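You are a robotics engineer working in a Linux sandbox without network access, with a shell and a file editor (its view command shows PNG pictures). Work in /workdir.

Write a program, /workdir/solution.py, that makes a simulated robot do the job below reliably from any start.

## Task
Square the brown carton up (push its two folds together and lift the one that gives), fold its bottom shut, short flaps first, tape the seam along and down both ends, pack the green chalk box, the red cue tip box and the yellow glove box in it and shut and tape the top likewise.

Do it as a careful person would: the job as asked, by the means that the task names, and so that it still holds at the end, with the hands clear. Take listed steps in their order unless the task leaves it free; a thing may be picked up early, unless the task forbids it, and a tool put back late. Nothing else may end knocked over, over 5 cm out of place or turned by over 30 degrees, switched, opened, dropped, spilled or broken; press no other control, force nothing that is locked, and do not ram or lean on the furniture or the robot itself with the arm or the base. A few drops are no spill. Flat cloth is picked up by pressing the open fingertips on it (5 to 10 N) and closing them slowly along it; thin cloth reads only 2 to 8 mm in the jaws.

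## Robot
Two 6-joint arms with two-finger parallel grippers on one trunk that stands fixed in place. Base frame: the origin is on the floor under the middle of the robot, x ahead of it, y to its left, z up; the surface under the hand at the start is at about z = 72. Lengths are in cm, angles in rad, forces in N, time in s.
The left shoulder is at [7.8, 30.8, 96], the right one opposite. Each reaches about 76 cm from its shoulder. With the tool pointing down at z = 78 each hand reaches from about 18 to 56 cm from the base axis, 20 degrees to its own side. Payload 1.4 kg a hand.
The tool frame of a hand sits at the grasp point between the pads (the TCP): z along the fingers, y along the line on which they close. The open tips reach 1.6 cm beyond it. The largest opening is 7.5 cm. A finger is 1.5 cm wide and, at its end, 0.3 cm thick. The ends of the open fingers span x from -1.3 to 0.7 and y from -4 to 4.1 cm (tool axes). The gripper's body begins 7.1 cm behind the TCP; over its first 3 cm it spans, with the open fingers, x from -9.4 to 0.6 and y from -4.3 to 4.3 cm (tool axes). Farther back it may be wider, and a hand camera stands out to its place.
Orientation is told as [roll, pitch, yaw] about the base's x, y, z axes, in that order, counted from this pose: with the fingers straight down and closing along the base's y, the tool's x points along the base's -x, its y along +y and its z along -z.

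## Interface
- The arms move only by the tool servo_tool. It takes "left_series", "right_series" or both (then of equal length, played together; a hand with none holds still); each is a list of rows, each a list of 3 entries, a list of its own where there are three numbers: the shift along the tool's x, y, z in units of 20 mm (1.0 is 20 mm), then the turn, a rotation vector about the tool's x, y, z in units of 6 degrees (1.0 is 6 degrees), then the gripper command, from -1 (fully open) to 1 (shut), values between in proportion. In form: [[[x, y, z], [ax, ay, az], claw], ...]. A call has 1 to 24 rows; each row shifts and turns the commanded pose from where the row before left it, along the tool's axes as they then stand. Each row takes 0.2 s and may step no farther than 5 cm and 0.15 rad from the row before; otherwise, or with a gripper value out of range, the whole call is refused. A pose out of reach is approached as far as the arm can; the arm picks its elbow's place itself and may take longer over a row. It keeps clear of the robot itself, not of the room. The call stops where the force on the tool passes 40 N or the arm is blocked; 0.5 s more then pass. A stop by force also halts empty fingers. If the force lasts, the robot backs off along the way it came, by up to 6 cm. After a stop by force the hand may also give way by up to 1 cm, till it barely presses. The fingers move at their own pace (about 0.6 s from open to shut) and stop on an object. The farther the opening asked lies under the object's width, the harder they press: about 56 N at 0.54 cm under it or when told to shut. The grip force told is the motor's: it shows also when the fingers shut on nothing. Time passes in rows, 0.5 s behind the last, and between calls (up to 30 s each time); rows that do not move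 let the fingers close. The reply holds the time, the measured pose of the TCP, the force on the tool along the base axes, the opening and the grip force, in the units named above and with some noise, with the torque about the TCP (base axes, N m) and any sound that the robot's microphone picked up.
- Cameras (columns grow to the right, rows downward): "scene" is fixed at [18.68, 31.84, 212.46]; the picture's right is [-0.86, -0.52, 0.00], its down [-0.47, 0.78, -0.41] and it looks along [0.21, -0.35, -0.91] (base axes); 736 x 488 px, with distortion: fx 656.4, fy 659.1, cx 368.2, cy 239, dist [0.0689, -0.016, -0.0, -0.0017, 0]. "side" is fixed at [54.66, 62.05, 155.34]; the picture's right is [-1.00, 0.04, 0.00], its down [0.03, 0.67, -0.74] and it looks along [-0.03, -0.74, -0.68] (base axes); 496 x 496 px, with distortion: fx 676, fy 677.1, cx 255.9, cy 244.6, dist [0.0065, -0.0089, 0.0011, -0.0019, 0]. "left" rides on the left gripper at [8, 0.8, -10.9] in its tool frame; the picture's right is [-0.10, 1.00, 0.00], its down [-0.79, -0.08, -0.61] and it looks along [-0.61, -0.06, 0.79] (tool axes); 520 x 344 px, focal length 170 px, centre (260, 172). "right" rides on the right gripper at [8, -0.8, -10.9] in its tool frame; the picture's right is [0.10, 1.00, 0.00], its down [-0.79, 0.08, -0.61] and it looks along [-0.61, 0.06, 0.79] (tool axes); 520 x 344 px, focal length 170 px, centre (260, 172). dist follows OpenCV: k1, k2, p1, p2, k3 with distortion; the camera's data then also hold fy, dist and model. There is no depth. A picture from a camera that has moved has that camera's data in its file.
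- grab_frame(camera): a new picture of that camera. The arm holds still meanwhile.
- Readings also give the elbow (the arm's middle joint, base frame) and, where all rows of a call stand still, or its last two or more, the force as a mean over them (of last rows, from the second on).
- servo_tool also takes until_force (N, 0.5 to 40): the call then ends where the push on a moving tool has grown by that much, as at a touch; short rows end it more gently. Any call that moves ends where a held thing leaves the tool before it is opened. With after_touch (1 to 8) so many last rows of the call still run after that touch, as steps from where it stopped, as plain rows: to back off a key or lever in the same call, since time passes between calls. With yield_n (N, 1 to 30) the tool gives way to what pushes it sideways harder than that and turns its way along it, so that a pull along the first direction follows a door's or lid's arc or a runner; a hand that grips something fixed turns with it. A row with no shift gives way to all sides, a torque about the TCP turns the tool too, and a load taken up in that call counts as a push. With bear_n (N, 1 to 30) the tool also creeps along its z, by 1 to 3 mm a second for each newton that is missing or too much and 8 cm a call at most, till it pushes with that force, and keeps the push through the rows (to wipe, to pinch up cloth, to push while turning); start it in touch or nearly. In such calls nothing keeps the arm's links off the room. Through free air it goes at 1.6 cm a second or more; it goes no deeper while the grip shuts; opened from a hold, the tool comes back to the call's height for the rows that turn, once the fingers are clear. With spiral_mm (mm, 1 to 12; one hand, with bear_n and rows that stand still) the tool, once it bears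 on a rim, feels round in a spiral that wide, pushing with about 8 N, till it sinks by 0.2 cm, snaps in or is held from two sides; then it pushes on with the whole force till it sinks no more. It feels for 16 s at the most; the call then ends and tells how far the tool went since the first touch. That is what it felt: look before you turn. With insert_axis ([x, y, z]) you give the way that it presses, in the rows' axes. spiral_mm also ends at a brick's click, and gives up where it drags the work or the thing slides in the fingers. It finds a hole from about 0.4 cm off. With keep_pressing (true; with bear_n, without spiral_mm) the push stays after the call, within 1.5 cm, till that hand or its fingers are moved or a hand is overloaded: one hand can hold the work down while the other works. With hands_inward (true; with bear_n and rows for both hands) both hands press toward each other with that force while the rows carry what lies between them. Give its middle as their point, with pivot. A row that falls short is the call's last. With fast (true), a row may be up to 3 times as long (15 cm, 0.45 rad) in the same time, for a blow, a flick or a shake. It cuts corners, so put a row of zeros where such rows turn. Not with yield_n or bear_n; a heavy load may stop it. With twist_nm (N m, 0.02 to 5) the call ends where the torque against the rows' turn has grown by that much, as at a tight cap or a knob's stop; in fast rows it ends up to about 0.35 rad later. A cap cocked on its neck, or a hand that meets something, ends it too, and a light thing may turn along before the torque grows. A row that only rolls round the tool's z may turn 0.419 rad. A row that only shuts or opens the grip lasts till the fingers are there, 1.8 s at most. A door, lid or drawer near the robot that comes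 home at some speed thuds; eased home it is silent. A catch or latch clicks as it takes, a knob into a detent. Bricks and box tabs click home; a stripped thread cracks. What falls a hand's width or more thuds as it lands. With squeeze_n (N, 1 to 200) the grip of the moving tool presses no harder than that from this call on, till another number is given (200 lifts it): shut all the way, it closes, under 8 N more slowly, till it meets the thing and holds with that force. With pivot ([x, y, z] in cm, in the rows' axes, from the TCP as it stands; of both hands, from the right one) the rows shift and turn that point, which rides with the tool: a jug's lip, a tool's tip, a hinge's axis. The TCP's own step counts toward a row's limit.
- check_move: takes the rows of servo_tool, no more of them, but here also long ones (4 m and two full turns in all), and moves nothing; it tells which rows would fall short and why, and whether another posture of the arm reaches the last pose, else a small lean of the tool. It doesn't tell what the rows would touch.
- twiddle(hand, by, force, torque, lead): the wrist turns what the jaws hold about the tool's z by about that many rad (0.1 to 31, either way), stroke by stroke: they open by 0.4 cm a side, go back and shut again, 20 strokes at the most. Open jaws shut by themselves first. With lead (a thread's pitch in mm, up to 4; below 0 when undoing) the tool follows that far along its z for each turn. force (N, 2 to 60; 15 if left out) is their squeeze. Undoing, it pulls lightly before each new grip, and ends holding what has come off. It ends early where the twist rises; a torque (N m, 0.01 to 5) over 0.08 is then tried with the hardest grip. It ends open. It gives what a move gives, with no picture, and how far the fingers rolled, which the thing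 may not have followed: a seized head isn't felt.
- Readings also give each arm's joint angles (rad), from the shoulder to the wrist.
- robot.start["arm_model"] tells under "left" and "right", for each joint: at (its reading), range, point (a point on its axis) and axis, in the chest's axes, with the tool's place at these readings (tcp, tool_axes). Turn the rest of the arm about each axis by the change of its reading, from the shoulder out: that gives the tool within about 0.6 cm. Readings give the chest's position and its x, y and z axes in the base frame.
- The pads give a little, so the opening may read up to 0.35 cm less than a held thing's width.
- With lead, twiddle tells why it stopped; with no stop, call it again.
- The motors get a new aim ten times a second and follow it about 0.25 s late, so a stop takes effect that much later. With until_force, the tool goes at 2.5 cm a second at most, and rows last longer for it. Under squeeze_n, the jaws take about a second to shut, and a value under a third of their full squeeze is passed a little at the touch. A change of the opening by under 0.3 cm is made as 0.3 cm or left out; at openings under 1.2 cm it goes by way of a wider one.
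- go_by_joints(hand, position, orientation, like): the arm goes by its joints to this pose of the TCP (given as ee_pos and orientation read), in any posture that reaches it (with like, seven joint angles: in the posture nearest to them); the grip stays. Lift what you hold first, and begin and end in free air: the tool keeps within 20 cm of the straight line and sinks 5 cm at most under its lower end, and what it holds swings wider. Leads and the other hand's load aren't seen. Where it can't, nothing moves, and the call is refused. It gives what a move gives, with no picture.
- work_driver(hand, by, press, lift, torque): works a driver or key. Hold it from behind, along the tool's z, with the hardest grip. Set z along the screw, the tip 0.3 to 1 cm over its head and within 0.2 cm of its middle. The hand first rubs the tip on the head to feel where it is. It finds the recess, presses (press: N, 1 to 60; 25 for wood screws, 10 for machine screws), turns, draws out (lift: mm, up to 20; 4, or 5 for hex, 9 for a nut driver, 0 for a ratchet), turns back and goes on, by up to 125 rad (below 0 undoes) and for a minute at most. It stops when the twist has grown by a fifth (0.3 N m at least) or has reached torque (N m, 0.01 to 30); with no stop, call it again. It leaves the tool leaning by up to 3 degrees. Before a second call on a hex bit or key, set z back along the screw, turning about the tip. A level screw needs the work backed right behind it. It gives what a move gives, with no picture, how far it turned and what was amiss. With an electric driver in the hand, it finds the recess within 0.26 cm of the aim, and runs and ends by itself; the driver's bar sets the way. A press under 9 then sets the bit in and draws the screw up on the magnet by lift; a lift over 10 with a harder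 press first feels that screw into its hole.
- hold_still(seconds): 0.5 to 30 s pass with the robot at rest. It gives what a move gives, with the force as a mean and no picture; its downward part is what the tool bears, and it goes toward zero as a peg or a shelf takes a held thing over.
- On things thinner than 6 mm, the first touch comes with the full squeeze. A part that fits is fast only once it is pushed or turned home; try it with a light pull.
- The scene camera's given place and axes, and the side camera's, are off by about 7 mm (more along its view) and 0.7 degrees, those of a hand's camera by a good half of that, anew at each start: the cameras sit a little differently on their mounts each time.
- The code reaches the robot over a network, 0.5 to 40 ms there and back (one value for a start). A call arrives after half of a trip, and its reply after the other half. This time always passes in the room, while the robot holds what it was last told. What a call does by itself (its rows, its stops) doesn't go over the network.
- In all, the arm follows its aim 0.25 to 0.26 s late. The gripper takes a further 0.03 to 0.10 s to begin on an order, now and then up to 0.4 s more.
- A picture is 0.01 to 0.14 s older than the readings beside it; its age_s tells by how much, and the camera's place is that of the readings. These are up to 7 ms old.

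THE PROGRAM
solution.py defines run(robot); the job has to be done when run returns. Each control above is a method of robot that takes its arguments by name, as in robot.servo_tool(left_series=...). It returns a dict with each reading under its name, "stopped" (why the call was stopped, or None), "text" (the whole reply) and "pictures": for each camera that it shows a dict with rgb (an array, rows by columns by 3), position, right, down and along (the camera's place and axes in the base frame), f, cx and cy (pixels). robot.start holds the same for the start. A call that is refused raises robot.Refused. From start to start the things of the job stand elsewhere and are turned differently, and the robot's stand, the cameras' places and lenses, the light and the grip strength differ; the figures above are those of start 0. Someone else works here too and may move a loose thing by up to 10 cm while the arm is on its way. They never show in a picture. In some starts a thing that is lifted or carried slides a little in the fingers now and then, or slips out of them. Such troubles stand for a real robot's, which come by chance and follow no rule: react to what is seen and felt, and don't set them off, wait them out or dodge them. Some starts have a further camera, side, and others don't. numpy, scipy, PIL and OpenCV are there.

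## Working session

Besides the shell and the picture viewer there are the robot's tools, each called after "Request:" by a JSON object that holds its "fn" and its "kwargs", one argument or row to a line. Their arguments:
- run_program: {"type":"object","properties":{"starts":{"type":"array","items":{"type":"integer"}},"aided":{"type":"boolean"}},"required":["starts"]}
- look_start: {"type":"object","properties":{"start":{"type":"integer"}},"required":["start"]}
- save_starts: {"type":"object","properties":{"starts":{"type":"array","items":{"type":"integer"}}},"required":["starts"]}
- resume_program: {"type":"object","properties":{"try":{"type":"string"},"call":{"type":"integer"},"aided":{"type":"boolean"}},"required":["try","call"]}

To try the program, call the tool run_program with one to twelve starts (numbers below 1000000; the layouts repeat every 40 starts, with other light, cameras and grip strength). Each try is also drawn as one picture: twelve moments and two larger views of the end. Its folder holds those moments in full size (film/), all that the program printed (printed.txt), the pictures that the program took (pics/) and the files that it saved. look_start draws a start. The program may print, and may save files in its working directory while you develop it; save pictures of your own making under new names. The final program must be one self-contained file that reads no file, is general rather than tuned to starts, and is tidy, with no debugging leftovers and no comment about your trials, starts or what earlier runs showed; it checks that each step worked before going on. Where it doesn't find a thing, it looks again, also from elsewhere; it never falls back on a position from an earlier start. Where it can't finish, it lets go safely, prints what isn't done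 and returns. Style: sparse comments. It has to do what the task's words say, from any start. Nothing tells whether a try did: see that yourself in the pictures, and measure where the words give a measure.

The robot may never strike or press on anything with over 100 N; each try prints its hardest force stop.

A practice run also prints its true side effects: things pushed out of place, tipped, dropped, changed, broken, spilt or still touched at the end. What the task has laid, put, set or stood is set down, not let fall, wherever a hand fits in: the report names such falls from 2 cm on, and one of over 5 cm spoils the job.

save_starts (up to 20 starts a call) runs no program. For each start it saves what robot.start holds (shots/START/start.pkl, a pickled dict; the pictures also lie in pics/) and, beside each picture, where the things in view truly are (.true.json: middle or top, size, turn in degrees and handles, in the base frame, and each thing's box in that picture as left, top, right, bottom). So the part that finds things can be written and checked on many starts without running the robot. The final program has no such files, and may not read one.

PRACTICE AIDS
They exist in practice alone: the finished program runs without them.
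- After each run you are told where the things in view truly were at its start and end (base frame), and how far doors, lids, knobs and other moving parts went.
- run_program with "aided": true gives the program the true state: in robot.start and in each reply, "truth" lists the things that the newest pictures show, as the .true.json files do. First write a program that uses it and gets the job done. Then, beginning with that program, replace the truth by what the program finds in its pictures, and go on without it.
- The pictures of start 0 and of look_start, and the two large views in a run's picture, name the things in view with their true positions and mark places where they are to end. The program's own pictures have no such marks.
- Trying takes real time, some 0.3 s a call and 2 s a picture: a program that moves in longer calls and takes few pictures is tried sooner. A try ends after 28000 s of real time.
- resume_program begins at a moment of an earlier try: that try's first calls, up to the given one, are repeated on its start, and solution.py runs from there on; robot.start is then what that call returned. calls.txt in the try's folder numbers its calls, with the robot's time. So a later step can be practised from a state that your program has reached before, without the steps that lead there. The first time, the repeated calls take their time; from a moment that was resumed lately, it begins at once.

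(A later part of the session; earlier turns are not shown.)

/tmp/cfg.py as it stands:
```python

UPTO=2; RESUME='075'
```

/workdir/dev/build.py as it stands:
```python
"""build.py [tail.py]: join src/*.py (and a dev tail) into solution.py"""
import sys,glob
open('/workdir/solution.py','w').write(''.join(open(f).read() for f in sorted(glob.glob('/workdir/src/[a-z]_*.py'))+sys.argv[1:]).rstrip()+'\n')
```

```bash
cd /workdir && cat src/f_steps.py
```

```text
# ---------------------------------------------------------------- opening the carton

# A step as planned: the least room it leaves, where the hands begin, the action, and the room that a lone hand takes.
Plan = namedtuple('Plan', 'room ready act sweep cost', defaults=(NOTHING, 0))
FREE = Way(force=0 * Z)


def lone(options, ready, act):
    return Plan(options.room[0], ready, act, np.vstack([hulls[0] for hulls in options.hulls]), options.cost[0])


def better(plans):
    return max(plans, key=lambda plan: worth(plan.room) - plan.cost)


def dragging(carton, goal, blocks):
    """Both hands press on the flat carton and draw it toward a pose."""
    options, tracks, shares = {}, {}, np.linspace(0, 1, 5)
    poses = [carton.but(carton.x[:3] + k * (goal[:3] - carton.x[:3])) for k in shares]
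    for h, along in (('left', (-8, -3, 2)), ('right', (12, 17, 22))):
        R = cone(-Z, (15, 35, 55), 6)
        i, s, t = combinations(range(len(R)), along, (-3.5, 3.5))
        spots = np.c_[s, t, np.interp(s, [-11, 4], [.8, 1.3])]
        tracks[h] = R[i], [tcp(place(pose.at, pose.axes, spots), R[i], -Z) for pose in poses]
        options[h] = rate(h, [Stage(P + 1.2 * Z, R[i], blocks, 0, -9 * Z) for P in tracks[h][1][::2]],
                          .03 * abs(s - 7.5 + 12 * -SIDE[h]) + R[i, 2, 2] + 1)
    *picks, spare = pair(options['left'], options['right'], [(k, k) for k in range(3)])
    tracks = {h: (tracks[h][0][i], np.array(tracks[h][1])[:, i]) for h, i in zip(HANDS, picks)}

    def act(arms):
        arms.move(step=1, **{h: Way(P[0] + Z) for h, (_, P) in tracks.items()})
        arms.move(step=.4, **{h: Way(P[0], force=-9 * Z) for h, (_, P) in tracks.items()})
        arms.move(step=.7, **{h: [Way(q, force=-9 * Z + 4.5 * (q - p) / max(norm(q - p), .5)) for p, q in zip(P, P[1:])]
                              for h, (_, P) in tracks.items()})
        arms.move(**{h: [Way(force=-6 * Z), Way(P[-1] + Z, force=0 * Z), Way(P[-1] + 4 * Z)] for h, (_, P) in tracks.items()})
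        return poses[-1]

    return Plan(spare, {h: Way(P[0] + 3.5 * Z, R, 0) for h, (R, P) in tracks.items()}, act)


def on_end_wall(carton, R, angle, gap=.3):
    """The TCP for a finger that leans on the near end wall, or on the fold above it while the wall overhangs."""
    e = carton.axes[:, 0]
    finger = np.maximum(angle, np.arctan2(-R[..., 2, 2], -R[..., 2] @ e) / DEG)
    fold = carton.at + 11 * e + .4 * Z + 15 * tilted(e, Z, angle)
    return tcp(fold - 1.8 * tilted(e, Z, finger) + gap * tilted(-Z, e, finger), R)


def squaring(carton, blocks, heights=(.68, .85), squeeze=27):
    """The fingertips push the two folds together, and the right one lifts the fold that gives.

    That takes least force where the tips are level with the creases; the left one feels for that as it slides down."""
    e, t, _ = carton.axes.T
    L = cone(-Z, (25, 35, 45, 55), 24)
    lead, low, vague = nose(L, e, .8)
    far = carton.at - 11 * e + low[:, None] * Z - lead
    stop = rate('left', [Stage(far - 1.5 * e + 1.2 * Z, L, blocks + carton.but(90, 3).blocks(), 0, force * e) for force in (0, 23)],
                6 * np.maximum(low - .3, 0) + 8 * vague + 2 * abs(L[..., 2] @ e - .5))
    flip, lean, side, roll = combinations((1, -1), (12, 18, 24), np.arange(-40, 41, 10), np.arange(-45, 46, 15))
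    R = frame(tilted(tilted(-Z, -e, lean), t, side), x=flip[:, None] * tilted(-t, -e, roll))
    lead, over, vague = nose(R, -e, 1.3)
    close = carton.at + 26 * e + over[:, None] * Z - lead
    lift = rate('right', [Stage(close + 2 * e + .8 * Z, R, blocks)]
                + [Stage(close + up * Z, R, blocks, 0, -24 * e) for up in (1.2, 4)]
                + [Stage(on_end_wall(carton, R, a), R, blocks) for a in (45, 88)],
                8 * vague + 8 * np.maximum(over - .55, 0) + abs(side) / 100 + abs(roll) / 100)
    i, j, spare = pair(stop, lift, [(0, 0)] + [(1, k) for k in range(1, 5)])
    L, R, folds = L[i], R[j], {'left': far[i], 'right': close[j]}
    hover = dict(zip(HANDS, np.maximum(heights - vec(low[i], over[j]), .15)))
    feet = {h: folds[h] + 2 * SIDE[h] * e for h in HANDS}

    def act(arms):
        def given():
            tips = [p + Q @ (first.T @ (carton.at + s * e - folds[h])) for h, first, s in (('left', L, -11), ('right', R, 26))
                    for p, Q in [arms.pose(h)]]
            return 37 - norm(tips[0] - tips[1])

        def arc(*stations):
            arms.move(step=1, left=[Way(force=f * e - 3 * Z) for _, f in stations],
                      right=[Way(on_end_wall(carton, R, a) + error['right'], force=-f * e) for a, f in stations])

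        arms.move(step=1, **{h: Way(p + 1.6 * Z) for h, p in feet.items()})
        arms.move(step=.3, **{h: Way(p - .5 * Z, force=-2 * Z) for h, p in feet.items()})
        error = {h: (arms.pose(h)[0] - p) * Z for h, p in feet.items()}
        start = {h: folds[h] + error[h] + hover[h] * Z for h in HANDS}
        arms.move(step=.4, **{h: [Way(start[h] + 2 * SIDE[h] * e + .2 * Z, force=0 * Z), Way(start[h] + SIDE[h] * e), Way(start[h])]
                              for h in HANDS})
        arms.move(left=Way(force=11 * e), right=Way(force=-13 * e))
        before = given()
        if before > 3.5:
            raise Trouble('a fingertip has slipped over its fold')
        lifted = -squeeze * (e + .08 * Z)
        arms.move(step=.5, left=[Way(), Way(force=(squeeze - 3) * e)],
                  right=[Way(start['right'] + 1.5 * Z), Way(start['right'] + 3 * Z, force=lifted)])
        arms.move(rows=20, left=Way(force=(squeeze - 3) * e - 8 * Z), right=Way())
        arc((20, 14), (28, 9), (37, 7))
        if not .8 < given() - before < 6:
            arms.move(step=1, left=[Way(), FREE], right=[Way(start['right'] + .5 * Z), FREE])
            raise Trouble('the folds do not give')
        arc((45, 5), (60, 4), (75, 3), (90, 2))
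        arms.wait(2)
        arms.move(step=1.5, left=FREE, right=[Way(on_end_wall(carton, R, a), force=0 * Z) for a in range(80, 19, -15)])
        arms.move(left=Way(feet['left'] + 3 * Z), right=Way(on_end_wall(carton, R, 25, 3)))
        return carton.but(35, 3)

    return Plan(spare, {'left': Way(feet['left'] + 4 * Z, L, 0), 'right': Way(feet['right'] + 4 * Z, R, 0)}, act)


def overfolding(carton, blocks):
    """The left hand pins a flap while the right one pushes the walls past square, so that they stay square."""
    (e, t, _), rest = carton.axes.T, min(carton.x[3], 80)
    L, off = near(frame(t - Z, x=e), 32)
    i, along = combinations(range(len(L)), (-2, 1, 4))
    L, pins = L[i], tcp(carton.at + along[:, None] * e - 11.2 * t + .4 * Z, L[i], -Z)
    walls = blocks + carton.but(rest, 3).blocks()
    pin = rate('left', [Stage(pins + 1.2 * Z - 5 * L[..., 2], L, walls),
                        Stage(pins + 1.2 * Z, L, walls + carton.but(137, 3).blocks(), 0, -10 * Z)], off[i] + abs(along - 1) / 15)
    lean, side, roll = combinations((9, 20, 30), np.arange(-30, 31, 10), (-15, 0, 15, 30, 45))
    R = frame(tilted(tilted(-Z, -e, lean), t, side), x=tilted(-t, -e, roll))
    push = rate('right', [Stage(on_end_wall(carton, R, a, gap), R, blocks + carton.but(a, 3).blocks())
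                          for a, gap in ((rest, 3), (90, 2), (112, 2), (135, 2))], lean / 60 + abs(side) / 50 + abs(roll) / 90)
    i, j, spare = pair(pin, push, [(0, 0)] + [(1, k) for k in range(4)])
    L, pin, R = L[i], pins[i], R[j]

    def arc(angles, force):
        return [Way(on_end_wall(carton, R, a, .5), force=force * tilted(Z, -e, max(a, 90))) for a in angles]

    def act(arms):
        arms.move(step=1.2, left=Way(pin + Z), right=Way(on_end_wall(carton, R, rest, 1)))
        arms.move(step=.4, left=Way(pin, force=-10 * Z))
        arms.move(step=1.2, right=arc(np.linspace(rest + 5, 135, 12), 3))
        arms.wait(6)
        arms.move(step=1.5, right=arc(range(125, 74, -10), 0) + [Way(on_end_wall(carton, R, 75, 3) + 2 * Z)])
        arms.move(left=[Way(pin + Z, force=0 * Z), Way(pin + Z - 5 * L[:, 2])])
        return carton.but(87, 3)

    return Plan(spare, {'left': Way(pin + Z - 5 * L[:, 2], L, 0), 'right': Way(on_end_wall(carton, R, rest, 3), R, 0)}, act)


def carry(arms, h, ways, back):
    """Pinch a flap at the first way, take it through the others and let go."""
    arms.move(step=1.5, **{h: ways[0]})
    arms.grip(h, 0, 25)
    if arms.width(h) > 1.5:
        raise Trouble('the fingers have not closed on the flap')
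    arms.move(step=1, swing=.06, **{h: ways[1:-2]})
    arms.move(step=.5, swing=.05, **{h: ways[-2:]})
    arms.grip(h, 3.5)
    arms.move(**{h: Way(ways[-1].p - back * ways[-1].R[:, 2])})


def standing_up(carton, goal, blocks, safe):
    """One hand takes an end flap, tips the carton up, bottom uppermost, and drags it square toward the goal."""
    (e, t, _), middle, plans = carton.axes.T, carton.at + 7.7 * Z, []
    corners = SIGNS[:, 1:] * [11.4, 12.55, 7.7] @ carton.axes.T
    edges = np.vstack([(corners + corners[np.arange(8) ^ k]) / 2 for k in (0, 1, 2, 4)])
    for h in HANDS:
        g, whole = SIDE[h], wrap(goal[2] - carton.x[2], 180)
        yaws = np.unique(np.r_[whole * np.linspace(0, 1, 6), (whole - 180 * np.sign(whole)) * np.linspace(0, 1, 6)])
        lean, flip, yaw, share, aside = combinations((30, 45, 60), (1, -1), yaws, (1, .5, 0), (0, -4, 4))
        R = frame(tilted(-Z, t, lean), y=flip[:, None] * e)
        pinch = g * 11 * e + 7 / np.tan(carton.x[3] * DEG) * e - 9.6 * t - .7 * Z
        end = carton.at + share[:, None] * (vec(*goal[:2], TABLE) - carton.at) + aside[:, None] * t
        drag = g * np.cross(heading(carton.x[2] + yaw), Z)

        def pose(angle, at, up):
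            Q = turn(Z, yaw * np.clip((angle - 40) / 50, 0, 1)) @ turn(-e, angle)
            return at + (12.55 * np.sin(angle * DEG) + 7.7 * np.cos(angle * DEG) + up) * Z, Q

        poses = [pose(a, carton.at + (end - 4 * drag - carton.at) * a / 90, max(a - 78, 0) / 8) for a in range(0, 91, 10)]
        poses += [pose(90, end - 4 * drag, 0), pose(90, end + 2 * drag, 0)]
        P, Rs = [m + Q @ pinch for m, Q in poses], [Q @ R for _, Q in poses]
        swept = np.concatenate([place(m, Q, edges) for m, Q in poses[2::2] + poses[-1:]], 1)
        cost = (norm(end[:, :2] - goal[:2], axis=1) / 2 + abs(wrap(yaw - whole, 180)) / 8 + abs(lean - 45) / 30
                + 30 * np.maximum(1 - distance(swept, blocks[1:]).min(1), 0) + 30 * np.maximum(-safe(swept[:, -len(edges):]), 0))
        options = rate(h, [Stage(P[0] - 7 * R[..., 2], R, blocks + carton.blocks(), 5)]
                       + [Stage(P[k], Rs[k], blocks) for k in (0, 3, 6, 9, 10, 11)]
                       + [Stage(P[-1] - 6 * Rs[-1][..., 2], Rs[-1], blocks)], cost, 1)
        i = options.index[0]
        ways = [Way(p[i], Q[i]) for p, Q in zip(P, Rs)]

        def act(arms, h=h, ways=ways, x=(*end[i, :2], carton.x[2] + yaw[i])):
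            carry(arms, h, ways, 6)
            return Standing([*x, 0, 0, 0, 0, 0])

        plans.append(lone(options, {h: Way(ways[0].p - 7 * R[i, :, 2], R[i], 5)}, act))
    return better(plans)


def shifting(carton, goal, blocks, safe):
    """One hand takes a standing flap and drags the carton toward the goal, at last in the way that squares it."""
    plans, whole, goal = [], wrap(goal[2] - carton.x[2], 180), vec(*goal[:2], TABLE)
    flaps = [k for k in range(4 if carton.upright or carton.x[4:6].max() > 30 else 2) if abs(carton.x[4 + k]) < 25]
    for h in HANDS:
        for k in flaps:
            d = carton.side(k)[0]
            lean, flip, share, turned = combinations(np.arange(-60, 61, 15), (1, -1), (1, .6, .3, 0), np.linspace(0, 1, 5))
            R = frame(tilted(-Z, np.cross(d, Z), lean), y=flip[:, None] * d)
            pinch = tcp(carton.on_flap(k, carton.x[4 + k], 4.5, .1)[0], R) - carton.at
            end, yaw = carton.at + share[:, None] * (goal - carton.at), whole * turned
            drag = turn(Z, yaw) @ np.cross(d, Z) * (0 if carton.upright or k > 1 else -1 if carton.x[3] > 5 else 1)
            poses = [(carton.at + (end - 4 * drag - carton.at) * u, turn(Z, yaw * u)) for u in np.linspace(0, 1, 5)]
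            poses += [(end + u * drag, turn(Z, yaw)) for u in (0, 1.5)]
            P, Rs = [m + apply(Q, pinch) for m, Q in poses], [Q @ R for _, Q in poses]
            swept = np.stack([place(m, Q, carton.outline() - carton.at) for m, Q in poses[1:]], 1)
            least = min(1, distance(carton.outline(), blocks[1:]).min() - .2)
            cost = (norm(end - goal, axis=1) / 2 + abs(yaw - whole) / 8 + abs(lean) / 60
                    + 30 * np.maximum(least - distance(swept, blocks[1:]).min((1, 2)), 0) + 30 * np.maximum(-safe(swept[:, -1]), 0))
            others = blocks + [b for n, b in enumerate(carton.blocks()) if n != 4 + k]
            options = rate(h, [Stage(P[0] - 5 * R[..., 2], R, others, 4.5), Stage(P[0], R, others, 4.5)]
                           + [Stage(P[n], Rs[n], blocks) for n in (2, 4, 6)] + [Stage(P[-1] - 5 * Rs[-1][..., 2], Rs[-1], blocks)], cost, 1)
            i = options.index[0]
            ways = [Way(p[i], Q[i]) for p, Q in zip(P, Rs)]

            def act(arms, h=h, ways=ways, x=(*end[i, :2], carton.x[2] + yaw[i])):
                carry(arms, h, ways, 5)
                return carton.but(x)

            plans.append(lone(options, {h: Way(ways[0].p - 5 * R[i, :, 2], R[i], 4.5)}, act))
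    if not plans:
        raise Trouble('no flap stands up to drag the carton by')
    return better(plans)


# ---------------------------------------------------------------- folding and taping

def folding_force(angle, peak):
    return peak * np.interp(angle, [0, 15, 60, 90], [0, 1, .8, .7])


def over_end(carton, k, R, aside, angle, opening=6, gap=.2):
    """The TCP for the inner finger to push short flap k; past 90 degrees the jaws straddle the end wall."""
    d, crease = carton.side(k)
    y = R[..., 1] * np.sign(R[..., 1] @ d)[..., None]
    aside = np.cross(d, Z) * np.asarray(aside)[..., None]
    if angle > 90:
        return tcp(crease + (.4 + gap) * d - 3.5 * Z + aside - y * opening / 2 + y * Z * opening, R)
    point = carton.on_flap(k, angle, np.interp(angle, [0, 90], [6, 4.6]), gap + .4)[0]
    return tcp(point + aside + y * (opening / 2 + .3 * np.cos(angle * DEG)), R)


def folding_shorts(carton, blocks):
    """Each hand folds a short flap in and clamps it far past flat; the right one steadies the carton first."""
    options, found, end = {}, {}, {'left': 0, 'right': 1}
    walls, rest = blocks + carton.blocks()[6:8], np.clip(carton.x[4:6], -20, 75)
    for h, k in end.items():
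        d = carton.side(k)[0]
        side, lean, flip, aside = combinations(np.arange(-40, 41, 5), (0, 8, 16), (1, -1), range(-3, 4))
        square = turn(d, side) @ frame(-Z, y=flip[:, None] * d)
        R = turn(np.cross(Z, d), lean) @ square
        pinch = tcp(carton.on_flap(k, rest[k], 4.5, .2)[0], square)
        stages = [Stage(over_end(carton, k, R, aside, *at), R, walls, 6)
                  for at in ((rest[k], 6, 3), (45, 6, 1), (90, 6, .5), (150, 2.6, 0))]
        if h == 'right':
< truncated lines 257-273 >
...h]: [
            Way(force=held * d * folding_force(a, 5) * np.cos(a * DEG)) for a in angles]})
        if norm(arms.pose(h)[0] - arms.goal(h)[0]) > 3:
            raise Trouble('a short flap does not go down')
        arms.move(step=.6, **{h: at(h, 125, 5.6, .7, 2)})
        arms.move(rows=6, **{h: at(h, 150, 2.6, 0)})

    def act(arms):
        if steady:
            arms.move(step=1.2, right=Way(pinch))
            arms.grip('right', 0, 30)
        push(arms, 'left', steady)
        if steady:
            arms.grip('right', 4)
            wait = at('right', rest[1], gap=3)
            arms.move(right=[Way(pinch - 5 * square[:, 2]), wait._replace(p=wait.p - 3 * wait.R[:, 2]), wait])
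        push(arms, 'right', True)
        arms.wait(6)
        arms.move(rows=4, **{h: at(h, 125, 5.6, .7) for h in HANDS})
        arms.move(step=1, **{h: [at(h, 90), at(h, 90, up=4)] for h in HANDS})
        return carton.but([92, 92], 4)

    return Plan(spare, {'left': at('left', rest[0], gap=3), 'right': Way(pinch - 5 * square[:, 2], square, 4) if steady
                        else at('right', rest[1], gap=3)}, act)


def folding_long(carton, k, blocks):
    """One hand folds a long flap down and holds it there; the other one backs the opposite wall."""
    h, (d, _), rest = HANDS[k - 2], carton.side(k), np.clip(carton.x[4 + k], -20, 60)
    R, S = cone(-Z, (0, 10, 20, 30, 40, 50)), cone(-Z, (15, 30, 45, 60, 75))
    wall = carton.side(k ^ 1)[1] - .4 * d - 1.5 * Z

    def at(R, angle, gap=.2):
        point, face = carton.on_flap(k, angle, np.interp(angle, [0, 90], [6, 5]), gap)
        return tcp(point, R, -face)

    push = rate(h, [Stage(at(R, a, gap), R, blocks + carton.but(a, 4 + k).blocks())
                    for a, gap in ((rest, 3.5), (rest, 1.2), (60, 1.2), (90, 1.2))], R[:, 2, 2] + 1)
    back = rate(OTHER[h], [Stage(tcp(wall - gap * d, S, d), S, blocks + carton.blocks()) for gap in (3.5, 1)], (S[:, 2, 2] + 1) / 2)
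    i, j, spare = pair(push, back, [(0, 0), (1, 1), (2, 1), (3, 1)])
    R, S = R[i], S[j]
    stop = tcp(wall, S, d)

    def act(arms):
        arms.move(step=1.2, **{h: Way(at(R, rest, 1.5)), OTHER[h]: Way(stop)})
        for angles in ([rest] + [a for a in (10, 20, 30, 45) if a > rest], (60, 75, 90)):
            arms.move(step=.6, **{
                h: [Way(at(R, a), force=-folding_force(a, 7) * tilted(d, Z, a)) for a in angles],
                OTHER[h]: [Way(force=d * folding_force(a, 7) * np.cos(a * DEG) * (a < 50)) for a in angles]})
            if (arms.pose(h)[0] - arms.goal(h)[0]) @ tilted(d, Z, angles[-1]) > 2.2:
                raise Trouble('a long flap does not go down')
        arms.wait(6)
        arms.move(step=1, **{h: [Way(at(R, a), force=0 * Z) for a in (75, 60, 45, 30)] + [Way(at(R, 25, 2.5))]})
        arms.move(**{OTHER[h]: Way(stop - 3 * d)})
        return carton.but(50, 4 + k)

    return Plan(spare, {h: Way(at(R, rest, 3.5), R, 0), OTHER[h]: Way(stop - 3.5 * d, S, 0)}, act)


# In the gun's axes: its weight's centre, balls round it, and the pose of the hand that holds it.
BALANCE = vec(-2.5, -1.2, 2)
GUN_BALLS = vec([10.4, -5.9, 2.9, 3.1], [6.2, -2.8, 2.9, 4], [-17.7, -2.6, 2.9, 2], [-12.7, -2.6, 2.9, 2],
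                *(np.r_[2.9 * Z + 2.9 * heading(a), 3.6] for a in range(0, 360, 60)))
HOLD = vec(-9, -2.6, 2.3), frame(tilted(-Z, X, 20), x=X)


def gun_load(hold):
    p, R = hold
    return Load(4.6, (BALANCE - p) @ R, np.c_[(GUN_BALLS[:, :3] - p) @ R, GUN_BALLS[:, 3]])


def taping(carton, blocks, hold=HOLD):
    """The left hand holds the flaps down while the gun goes up the far end, along the seam and down the near end."""
    u, v, top = carton.side(0)[0], carton.side(2)[0], carton.at + carton.top * Z
    roller, shut = (ROLLER - hold[0]) @ hold[1], blocks + carton.but([90] * 4, 4).blocks()

    def gun(along, up, pitch, forward=0, down=0):
        point, R = top + along * u + up * Z, frame(-v, x=tilted(-u, -Z, pitch)) @ hold[1]
        return Way(point - R @ roller, R, None, forward * u - down * Z, point)

    path = ((-15, 1, 84), (-14.5, -3.3, 84), (-12.5, 1.6, 84), (-5, 1.6, 78), (0, 1.6, 68), (4, 1.6, 60), (9, 1.6, 50),
            (13, 1, 46), (12.6, -3, 46), (12.6, -3, 64), (16, 5, 60))
    right = rate('right', [Stage(*gun(*at)[:2], blocks + [PLATE], 2, 0 * Z, gun_load(hold).balls) for at in path])
    twist, lean, flip = combinations(np.arange(-40, 41, 10), np.arange(-50, 51, 10), (1, -1))
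    across = heading(bearing(v) + twist)
    A, B = frame(tilted(-Z, np.cross(across, Z), lean), y=flip[:, None] * across), cone(-Z, (25, 35, 45, 55))
    a, b = tcp(top + 7 * u, A, -Z), tcp(top + 2 * u + 5.5 * v, B, -Z)
    both = rate('left', [Stage(a + 6.5 * Z, A, shut, 6), Stage(a + 1.2 * Z, A, shut, 6, -16 * Z)],
                abs(twist) / 50 + abs(lean) / 80, 150)
    beside = rate('left', [Stage(b + 3 * Z, B, shut), Stage(b + 1.2 * Z, B, shut, 0, -20 * Z)], B[:, 2, 2] + 1, 200)
    i, _, first = pair(both, right, [(0, 0), (0, 3)] + [(1, k) for k in range(4)])
    j, _, second = pair(beside, right, [(0, 3)] + [(1, k) for k in range(3, len(path))])
    A, a, B, b, slant = A[i], a[i], B[j], b[j], np.cos(twist[i] * DEG)
    wide = np.clip((17.3 - 15 * np.sin(carton.x[6:].min() * DEG)) / slant, 5, 7.5)

    def act(arms):
        def roll(*places):
            arms.move(step=.6, right=[gun(*at) for at in places])
            p, R = arms.pose('right')
            return (p + R @ roller - top) @ np.array([u, Z]).T

        arms.move(step=.7, left=[Way(a + 2 * Z), Way(a, None, 5 / slant, -4 * Z), Way(force=-16 * Z)])
        if arms.pose('left')[0][2] > a[2] + 1.5:
            raise Trouble('the long flaps do not go down')
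        arms.heard.clear()
        wall = roll((-14.5, -3.3, 84), (-12.6, -3.3, 84), (-12.6, -3.3, 84, 4.5), (-12.6, -.8, 84, 4.5))[0]
        for height in np.arange(0, 3.7, .4):
            along, up = roll((-12.6, height, 84, 4.5))
            if along > wall + 1.1:
                break
        level = roll((along + .5, up, 82, 0, 4), (along + .5, up, 82, 0, 7))[1]
        if level < -.3:
            raise Trouble('the roller has not come up onto the carton')
        level = np.clip(level, .8, 2.2)
        roll((-5, level, 78, 1, 7))
        arms.move(left=[Way(a + 3 * Z + v, force=0 * Z), Way(b + 2.5 * Z, B, 0)])
        arms.move(step=.6, left=[Way(b, force=-3 * Z), Way(force=-20 * Z)])
        roll((9, level, 50, 1, 7), (11, level, 46, 1, 5), (12.4, level, 46, 0, 3), (13.2, level - .6, 46, 0, 1),
             (13, level - 2, 46, 0, 1), (12.6, level - 2.2, 46, -4.5), (12.6, level - 4.6, 46, -4.5, 1))
        roll(*((12.7, level - 4.6, pitch, -4.5, 1) for pitch in (52, 58, 64)))
        roll((16, level - 4.6, 64))
        arms.move(step=1.5, right=[gun(16, 5, 60), gun(8, 9, 70)])
        arms.move(left=[Way(b + 3 * Z + v, force=0 * Z), Way(b + 4 * Z + 5 * v)])
        return carton.but([89, 89], 6)

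    return Plan(min(first, second), {'left': Way(a + 7 * Z, A, wide), 'right': gun(*path[0])}, act)


def taking(gun, blocks):
    R, P = gun.axes @ HOLD[1], gun.at + gun.axes @ HOLD[0]
    options = rate('right', [Stage(P + 7 * Z, R, blocks, 4.5), Stage(P + .6 * Z, R, blocks, 4.5), Stage(P, R, blocks[1:], 4.5),
                             Stage(P + 9 * Z, R, blocks + [PLATE], 2, 0 * Z, gun_load(HOLD).balls)])

    def act(arms):
        arms.move(step=1.5, right=Way(P + 1.5 * Z))
        arms.move(step=.5, right=Way(P))
        arms.grip('right', 0)
        if not 1.2 < arms.width('right') < 2.6:
            raise Trouble('the fingers have not closed on the handle')
        arms.load['right'] = gun_load(HOLD)
        arms.move(step=1, right=Way(P + 9 * Z))

    return lone(options, {'right': Way(P + 7 * Z, R, 4.5)}, act)


def set_down(arms, h, way, opening):
    """Lower what a hand holds from just above its place, let it go and rise."""
    arms.move(step=1.5, **{h: Way(way.p + 1.5 * Z, way.R)})
    arms.move(step=.4, **{h: Way(way.p - .3 * Z)})
    arms.load[h] = EMPTY
    arms.move(rows=2, **{h: Way()})
    arms.grip(h, opening)
    arms.move(**{h: Way(way.p + 8 * Z)})


def nudging(gun, goal, blocks):
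    """Two fingertips press on the roll and drag the gun toward a pose."""
    way, out, lean, share = combinations(np.arange(0, 360, 22.5), (0, 3.3, -3.3), (-40, -20, 0, 20, 40), (1, .8, .6, .3))
    R = frame(tilted(-Z, heading(way), lean), x=heading(way))
    press = tcp(out[:, None] * heading(way) + 5.4 * Z, R, -Z)
    poses = [gun.x + u * share[:, None] * (goal - gun.x) for u in np.linspace(0, 1, 5)]
    Q = [turn(Z, x[:, 2] - gun.x[2]) for x in poses]
    P, R = [x * [1, 1, 0] + TABLE * Z + apply(q, press) for x, q in zip(poses, Q)], [q @ R for q in Q]
    options = rate('right', [Stage(P[0] + 3 * Z, R[0], blocks + gun.blocks(), 6)]
                   + [Stage(P[k], R[k], blocks, 6, -8 * Z) for k in (0, 2, 4)],
                   gun.gap(goal) * (1 - share) / 2 + abs(out) / 3 + abs(lean) / 40, 1)
    ways = [Way(p[options.index[0]], r[options.index[0]]) for p, r in zip(P, R)]

    def act(arms):
        arms.move(step=1, right=Way(ways[0].p + Z))
        arms.move(step=.4, right=ways[0]._replace(force=-8 * Z))
        arms.move(step=.8, swing=.06, right=[b._replace(force=-8 * Z + 3 * (b.p - a.p) / max(norm(b.p - a.p), 1))
                                             for a, b in zip(ways, ways[1:])])
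        arms.move(right=[Way(force=-5 * Z), Way(ways[-1].p + Z, force=0 * Z), Way(ways[-1].p + 3 * Z)])
        return gun.but(poses[-1][options.index[0]])

    return lone(options, {'right': Way(ways[0].p + 3 * Z, ways[0].R, 6)}, act)


def turning_over(carton, blocks):
    """Two fingertips lift the carton by its long walls, off its middle, so that it swings over between them."""
    u, v = carton.side(0)[0], carton.side(2)[0]
    pivot, options, found = carton.at + 8.7 * Z - 2 * u, {}, {}
    swing = [block(pivot + 6 * Z, 17 * u, 7.8 * v, 22 * Z)]
    for h in HANDS:
        out = -SIDE[h] * v
        R = cone(-out, (30, 40, 50, 60))
        P = tcp(pivot + 7.8 * out, R, -out)
        options[h] = rate(h, [Stage(P + gap * out + along * u + up * Z, R, blocks + swing, 0, -force * out) for gap, along, up, force
                              in ((3, 0, 0, 0), (1, 0, 0, 7), (1, -2, 12.8, 7), (1, 4, .5, 7))], 1 + R[..., 2] @ out, 100)
        found[h] = R, P, out
    *picks, spare = pair(options['left'], options['right'], [(k, k) for k in range(4)])
    found = {h: (found[h][0][i], found[h][1][i], found[h][2]) for h, i in zip(HANDS, picks)}

    def at(along, up, force=0, gap=0):
        return {h: Way(P + along * u + up * Z + gap * out, R, 0, -force * out) for h, (R, P, out) in found.items()}

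    def act(arms):
        arms.move(step=1, **at(0, 0, 0, .5))
        for place_and_force in ((0, 0, 7), (0, 9, 7), (0, 9, 6), (-2, 12.8, 6)):
            arms.move(step=.6, **at(*place_and_force))
        arms.wait(2)
        for along, up in ((0, 8.3), (4, 4.3), (4, .5), (3, .3)):
            arms.move(step=.5, **at(along, up, 6))
        arms.move(step=.7, **at(3, .3, 0, 3))
        return Standing([*(carton.at - u)[:2], carton.x[2], 0, 0, 0, 0, 0], True)

    return Plan(spare, at(0, 0, 0, 3), act)


# ---------------------------------------------------------------- the boxes

def sliding(box, goal, blocks):
    """A fingertip presses on a box and drags it; it presses behind the middle lest the box tip over."""
    shift, plans = vec(*goal[:2], TABLE) - box.at, []
    pull, R = unit(shift), cone(-Z, (0, 20, 35, 50, 60, 70), 12)
    P = tcp(box.at + box.height * Z - 1.3 * box.axes[:, 1] * np.clip(2 * pull @ box.axes[:, 1], -1, 1), R, -Z)
    for h in HANDS:
        options = rate(h, [Stage(P + 2.5 * Z, R, blocks), Stage(P + Z, R, blocks + box.blocks(), 0, -9 * Z)]
                       + [Stage(P + u * shift, R, blocks, 0, -9 * Z + 5 * pull) for u in (.5, 1)], 2 * R[:, 2, 2] + 2, 1)
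        i = options.index[0]

        def act(arms, h=h, p=P[i]):
            arms.move(step=1, **{h: Way(p + .8 * Z)})
            arms.move(step=.4, **{h: Way(p, force=-9 * Z)})
            arms.move(step=.9, **{h: [Way(force=-9 * Z + 5 * pull), Way(p + shift)]})
            arms.move(**{h: [Way(force=-6 * Z), Way(p + shift + .7 * Z, force=0 * Z), Way(p + shift + 3 * Z)]})
            return box.but(goal[:2])

        plans.append(lone(options, {h: Way(P[i] + 2.5 * Z, R[i], 0)}, act))
    return better(plans)


# How far from the middle line and how high each box is to lie: two side by side, and the third across them.
SLOTS = {'green': (3.1, .8), 'red': (-3.1, .8), 'yellow': (0, 3.8)}


def packing(carton, box, blocks, hands=HANDS):
    """Gives the plan for picking a box up; its action gives the ways into the carton."""
    u, v, (aside, floor), plans = carton.side(0)[0], carton.side(2)[0], SLOTS[box.paint], []
    choices = (((-40, -30, -20, -10, 0, 10), (-2.5, 0, 2.5), (-2.4, -1.2, 0, 1.2, 2.4), (0, .5, 1)) if aside
               else ((-5, 0, 10), (2.9, 3.5), (0,), (0, 1)))
    flip, way, lean, offset, along, slant = combinations((1, -1), (1, -1), *choices)
    a, b = flip[:, None] * box.axes[:, 0], way[:, None] * (u if aside else v)
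    down = tilted(-Z, np.sign(aside) * v, 10 if aside else 0)
    G, R = frame(tilted(-Z, a, lean), x=a), frame(tilted(down, b, lean), x=b)
    grasp = box.at + (box.height - .2) * Z + offset[:, None] * a
    centre = apply(np.swapaxes(G, 1, 2), box.at + box.height / 2 * Z - grasp)
    slot = carton.at + aside * v + along[:, None] * u + (floor + box.height / 2 + (.9 if aside else .5)) * Z + .3 * b * (not aside)
    rise = down / down[2] - (slant * np.tan(lean * DEG))[:, None] * b
    heights = np.linspace(0, 19 - floor, 6)
    P = [slot + k * rise - apply(R, centre) for k in heights]
    corners = np.stack([slot + k * rise + end * box.size[0] / 2 * b for k in heights[:-1] for end in (1, -1)], 1)
    cost = (abs(lean) / 30 + abs(offset) / 8 + abs(along) / 5
            + 30 * np.maximum((1 if aside else .4) - distance(corners, carton.blocks()[:8]).min(1), 0))
    walls = blocks + carton.blocks()[:8]
    for h in hands:
        options = rate(h, [Stage(grasp + up * Z, G, walls, 7.5) for up in (5, 0)]
                       + [Stage(p, R, walls, box.size[1]) for p in P], cost, 1)
        i = options.index[0]
        length = np.linspace(-1, 1, 3)[:, None] * (box.size[0] / 2 - 2) * (a[i] @ G[i])
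        load = Load(1.5, centre[i], np.c_[centre[i] + length, [3.1] * 3])

        def act(arms, h=h, i=i, load=load):
            arms.move(step=1.2, **{h: Way(grasp[i])})
            arms.grip(h, 0, 15)
            if not 2.3 < arms.width(h) < 6.3:
                raise Trouble(f'the fingers have not closed on the {box.name}')
            arms.load[h] = load
            arms.move(step=1.5, **{h: Way(grasp[i] + 6 * Z)})
            return h, Way(grasp[i], G[i]), [Way(p[i], R[i]) for p in P[::-1]], slot[i], bearing(b[i])

        plans.append(lone(options, {h: Way(grasp[i] + 5 * Z, G[i], 7.5)}, act))
    return better(plans)
```

```bash
cd /workdir && cat dev/mk.sh && dev/mk.sh 3 && cat dev/tail.py
```

```text
#!/bin/bash
# mk.sh [UPTO] [RESUME run] : build solution.py with the dev tail
cd /workdir; echo -e "\nUPTO=${1:-99}; RESUME='${2:-}'" > /tmp/cfg.py; python3 dev/build.py dev/tail.py /tmp/cfg.py "${@:3}"; python3 -m py_compile solution.py


# ================================================================ dev tail: trace, truth comparison, checkpoints
import pickle,time,os,glob,traceback
np.set_printoptions(precision=1,suppress=True,linewidth=200)
GL=globals()
def fm(x): return '['+' '.join('%.1f'%v for v in np.ravel(x))+']'
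class Logged:
    def __init__(s,r):
        s.r=r; s.start=r.start; s.Refused=r.Refused; s.n=0; s.t=r.start.get('t',0); s.f=open('log.pkl','wb'); s.tr=open('trace.txt','w'); s.T={}; s.see(r.start); s.shots=[]
    def say(s,*a): print('%4d %5.0f'%(s.n,s.t),*a,file=s.tr,flush=True)
    def see(s,r):
        t=r.get('truth') or []
        for o in (t['things'] if isinstance(t,dict) else t): s.T[o['name']]=dict(o,call=s.n)
    def dump(s,*a): pickle.dump(a,s.f); s.f.flush()
    def __getattr__(s,name):
        def call(**k):
            r=getattr(s.r,name)(**k); s.n+=1; s.see(r); s.t=r.get('t',s.t)
            s.dump(s.n,name,k,{a:b for a,b in r.items() if a not in('pictures','truth','text')})
            odd=[(key,v) for key,v in r.items() if 'out of reach' in key or key in('stopped','heard') and v]
            if odd: s.say('     !',str(odd)[:260])
            return r
        return call
def true_x(thing,T):
    if isinstance(thing,Box):
        o=[v for k,v in T.items() if k.startswith(thing.paint) and k.endswith('box') and k.split()[1] in('chalk','cue','glove')][0]
        return vec(*o['centre'][:2],thing.x[2]+wrap(o['yaw']-thing.x[2],180)),'z%.1f tilt%d'%(o['centre'][2]-72,o['tilt']),o['call']
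    if isinstance(thing,Gun):
        g=T['red tape gun']; return vec(*(vec(*g['centre'])+spin(2,g['yaw']*DEG)@[3.75,.85,0])[:2],g['yaw']),'z%.1f tilt%d'%(g['centre'][2]-72,g['tilt']),g['call']
    f,b=T['brown carton'],T['brown carton back wall']; now=180-b['now']
    if isinstance(thing,Lying): return vec(*f['centre'][:2],f['yaw'],now),'tilt%d'%f['tilt'],min(f['call'],b['call'])
    m=(vec(*f['centre'])+b['centre'])/2; phi=thing.x[2]+wrap(f['yaw']-thing.x[2],180); w=vec(*f['centre'])-b['centre']; w*=np.sign(w@heading(phi-90)); a=[np.nan]*4
    for k,o in T.items():
        if k.endswith(('top' if thing.upright else 'bottom')+' flap'):
            d=vec(*o['pivot'])-m
            a[(0 if d@heading(phi)>0 else 1) if k.split()[2] in('left','right') else (2 if d@heading(phi-90)>0 else 3)]=o['now']
    return vec(*m[:2],phi,wrap(bearing(w)-phi+90),*a),'z%.1f tilt%d'%(m[2]-72,f['tilt']),min(f['call'],b['call'])
def versus(L,thing):
    try: x,more,call=true_x(thing,L.T); return 'err %s %s%s'%(fm(thing.x-x),more,' (old %d)'%call if call<L.n-3 else '')
    except Exception as e: return ''
class Saver(pickle.Pickler):
    def persistent_id(s,o):
        if isinstance(o,type) and GL.get(o.__name__) is o and o.__module__==Job.__module__: return o.__name__
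        if isinstance(o,Logged): return 'robot'
class Loader(pickle.Unpickler):
    def persistent_load(s,k): return s.robot if k=='robot' else GL[k]
def instrument(L,job):
    def wrapm(cls,name,f): old=getattr(cls,name); setattr(cls,name,lambda *a,**k:f(old,*a,**k))
    def shoot(old,e,cam):
        v=old(e,cam); v.n=L.n; L.dump(L.n,'view',dict(v.__dict__,rgb=cv2.imencode('.png',v.rgb)[1]),None); return v
    wrapm(Eyes,'shoot',shoot)
    def play(old,a,*x,**k):
        try: return old(a,*x,**k)
        finally: L.dump(L.n,'state',{h:(a.aim[h],a.sent[h],a.drag[h],a.wrench[h],a.angles(h),a.load[h].weight) for h in x[0]},None)
    wrapm(Arms,'play',play)
    fits=[]; oldfit=GL['fit']
    def newfit(*a,**k): r=oldfit(*a,**k); fits.append(r); return r
    GL['fit']=newfit
    def glance(old,b,thing,*a,**k):
        fits.clear(); before=thing.x.copy(); t=time.process_time(); r=old(b,thing,*a,**k)
        L.say('  see',thing.name,'None' if r is None else 'off%.1f'%r,fm(thing.x),versus(L,thing),*('f%.2f/%.1f'%(f.fill,f.seen) for f in (fits if len(fits)<3 else [fits[0],fits[-1]])),'cpu%.1f'%(time.process_time()-t))
        L.dump(L.n,'glance',dict(cls=type(thing).__name__,d=dict(thing.__dict__),before=before,args=a,blocks=b.blocks(thing),white=b.white,T=L.T,OFFSET=dict(OFFSET),SHIFT=dict(SHIFT)),r); return r
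    wrapm(Bench,'glance',glance)
    def find(old,b,thing,*a):
        fits.clear(); r=old(b,thing,*a); L.say('  find',thing.name,fm(thing.x),versus(L,thing),'f%.2f/%.1f'%fits[-1][1:3] if fits else ''); return r
    wrapm(Bench,'find',find)
    def perform(old,j,thing,planner):
        def p():
            t=time.process_time(); plan=planner(); name=plan.act.__qualname__.split('.')[0]; L.say(' plan',name,*plan.ready,'room%.1f cpu%.1f'%(plan.room,time.process_time()-t))
            def act(arms): L.say(' ACT',name); r=plan.act(arms); L.say(' done',name); return r
            return plan._replace(act=act)
        return old(j,thing,p)
    wrapm(Job,'perform',perform)
    def until(old,j,done,act,*a,**k):
        def act2():
            L.mark()
            try: return act()
            except Trouble as e: L.say(' TROUBLE',e,'@',' < '.join('%s:%d'%(f.name,f.lineno) for f in traceback.extract_tb(e.__traceback__)[::-1] if f.name not in('<lambda>','act2'))[:150]); raise
        return old(j,done,act2,*a,**k)
    wrapm(Job,'until',until)
    def mark():
        with open('ck%04d.pkl'%L.n,'wb') as f: Saver(f).dump(dict(job=job,step=L.step,n=L.n,t=L.t,T=L.T,OFFSET=dict(OFFSET),SHIFT=dict(SHIFT)))
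    L.mark=mark
def run(robot):
    L=Logged(robot); L.step=0
    if robot.start.get('t',0)>1:
        def same(f):
            u=Loader(open(f,'rb')); u.robot=L; d=u.load(); return d if abs(d['t']-robot.start['t'])<.3 else None
        d=next(filter(None,map(same,sorted(glob.glob('/workdir/runs/%s_start%s/ck*.pkl'%(RESUME,os.getcwd().split('start')[-1]))))))
        job=d['job']; L.step=d['step']; L.n=d['n']; L.T={**d['T'],**L.T}; OFFSET.update(d['OFFSET']); SHIFT.update(d['SHIFT'])
    else: job=Job(L)
    instrument(L,job); steps=job.steps(); GL['L']=L
    for i,(name,step) in list(enumerate(steps))[L.step:UPTO]:
        L.step=i; L.say('STEP',i,name); L.mark()
        try: step()
        except Trouble as e:
            L.say('STOPPED',e); print('STOPPED',name,':',str(e)[:150],'t%.0f'%L.t); job.arms.let_go(); return
        except Exception:
            L.say('CRASH',traceback.format_exc()); print('CRASH',name,traceback.format_exc()[-300:]); return
        if i==0: L.say('  corner',fm(job.bench.corner),fm([bearing(job.bench.inward[0])]),'offsets',*(fm(OFFSET[h]/DEG) for h in HANDS),'fixed',len(job.bench.fixed))
    L.step+=1; L.mark(); L.say('END'); print('END t%.0f'%L.t)
```

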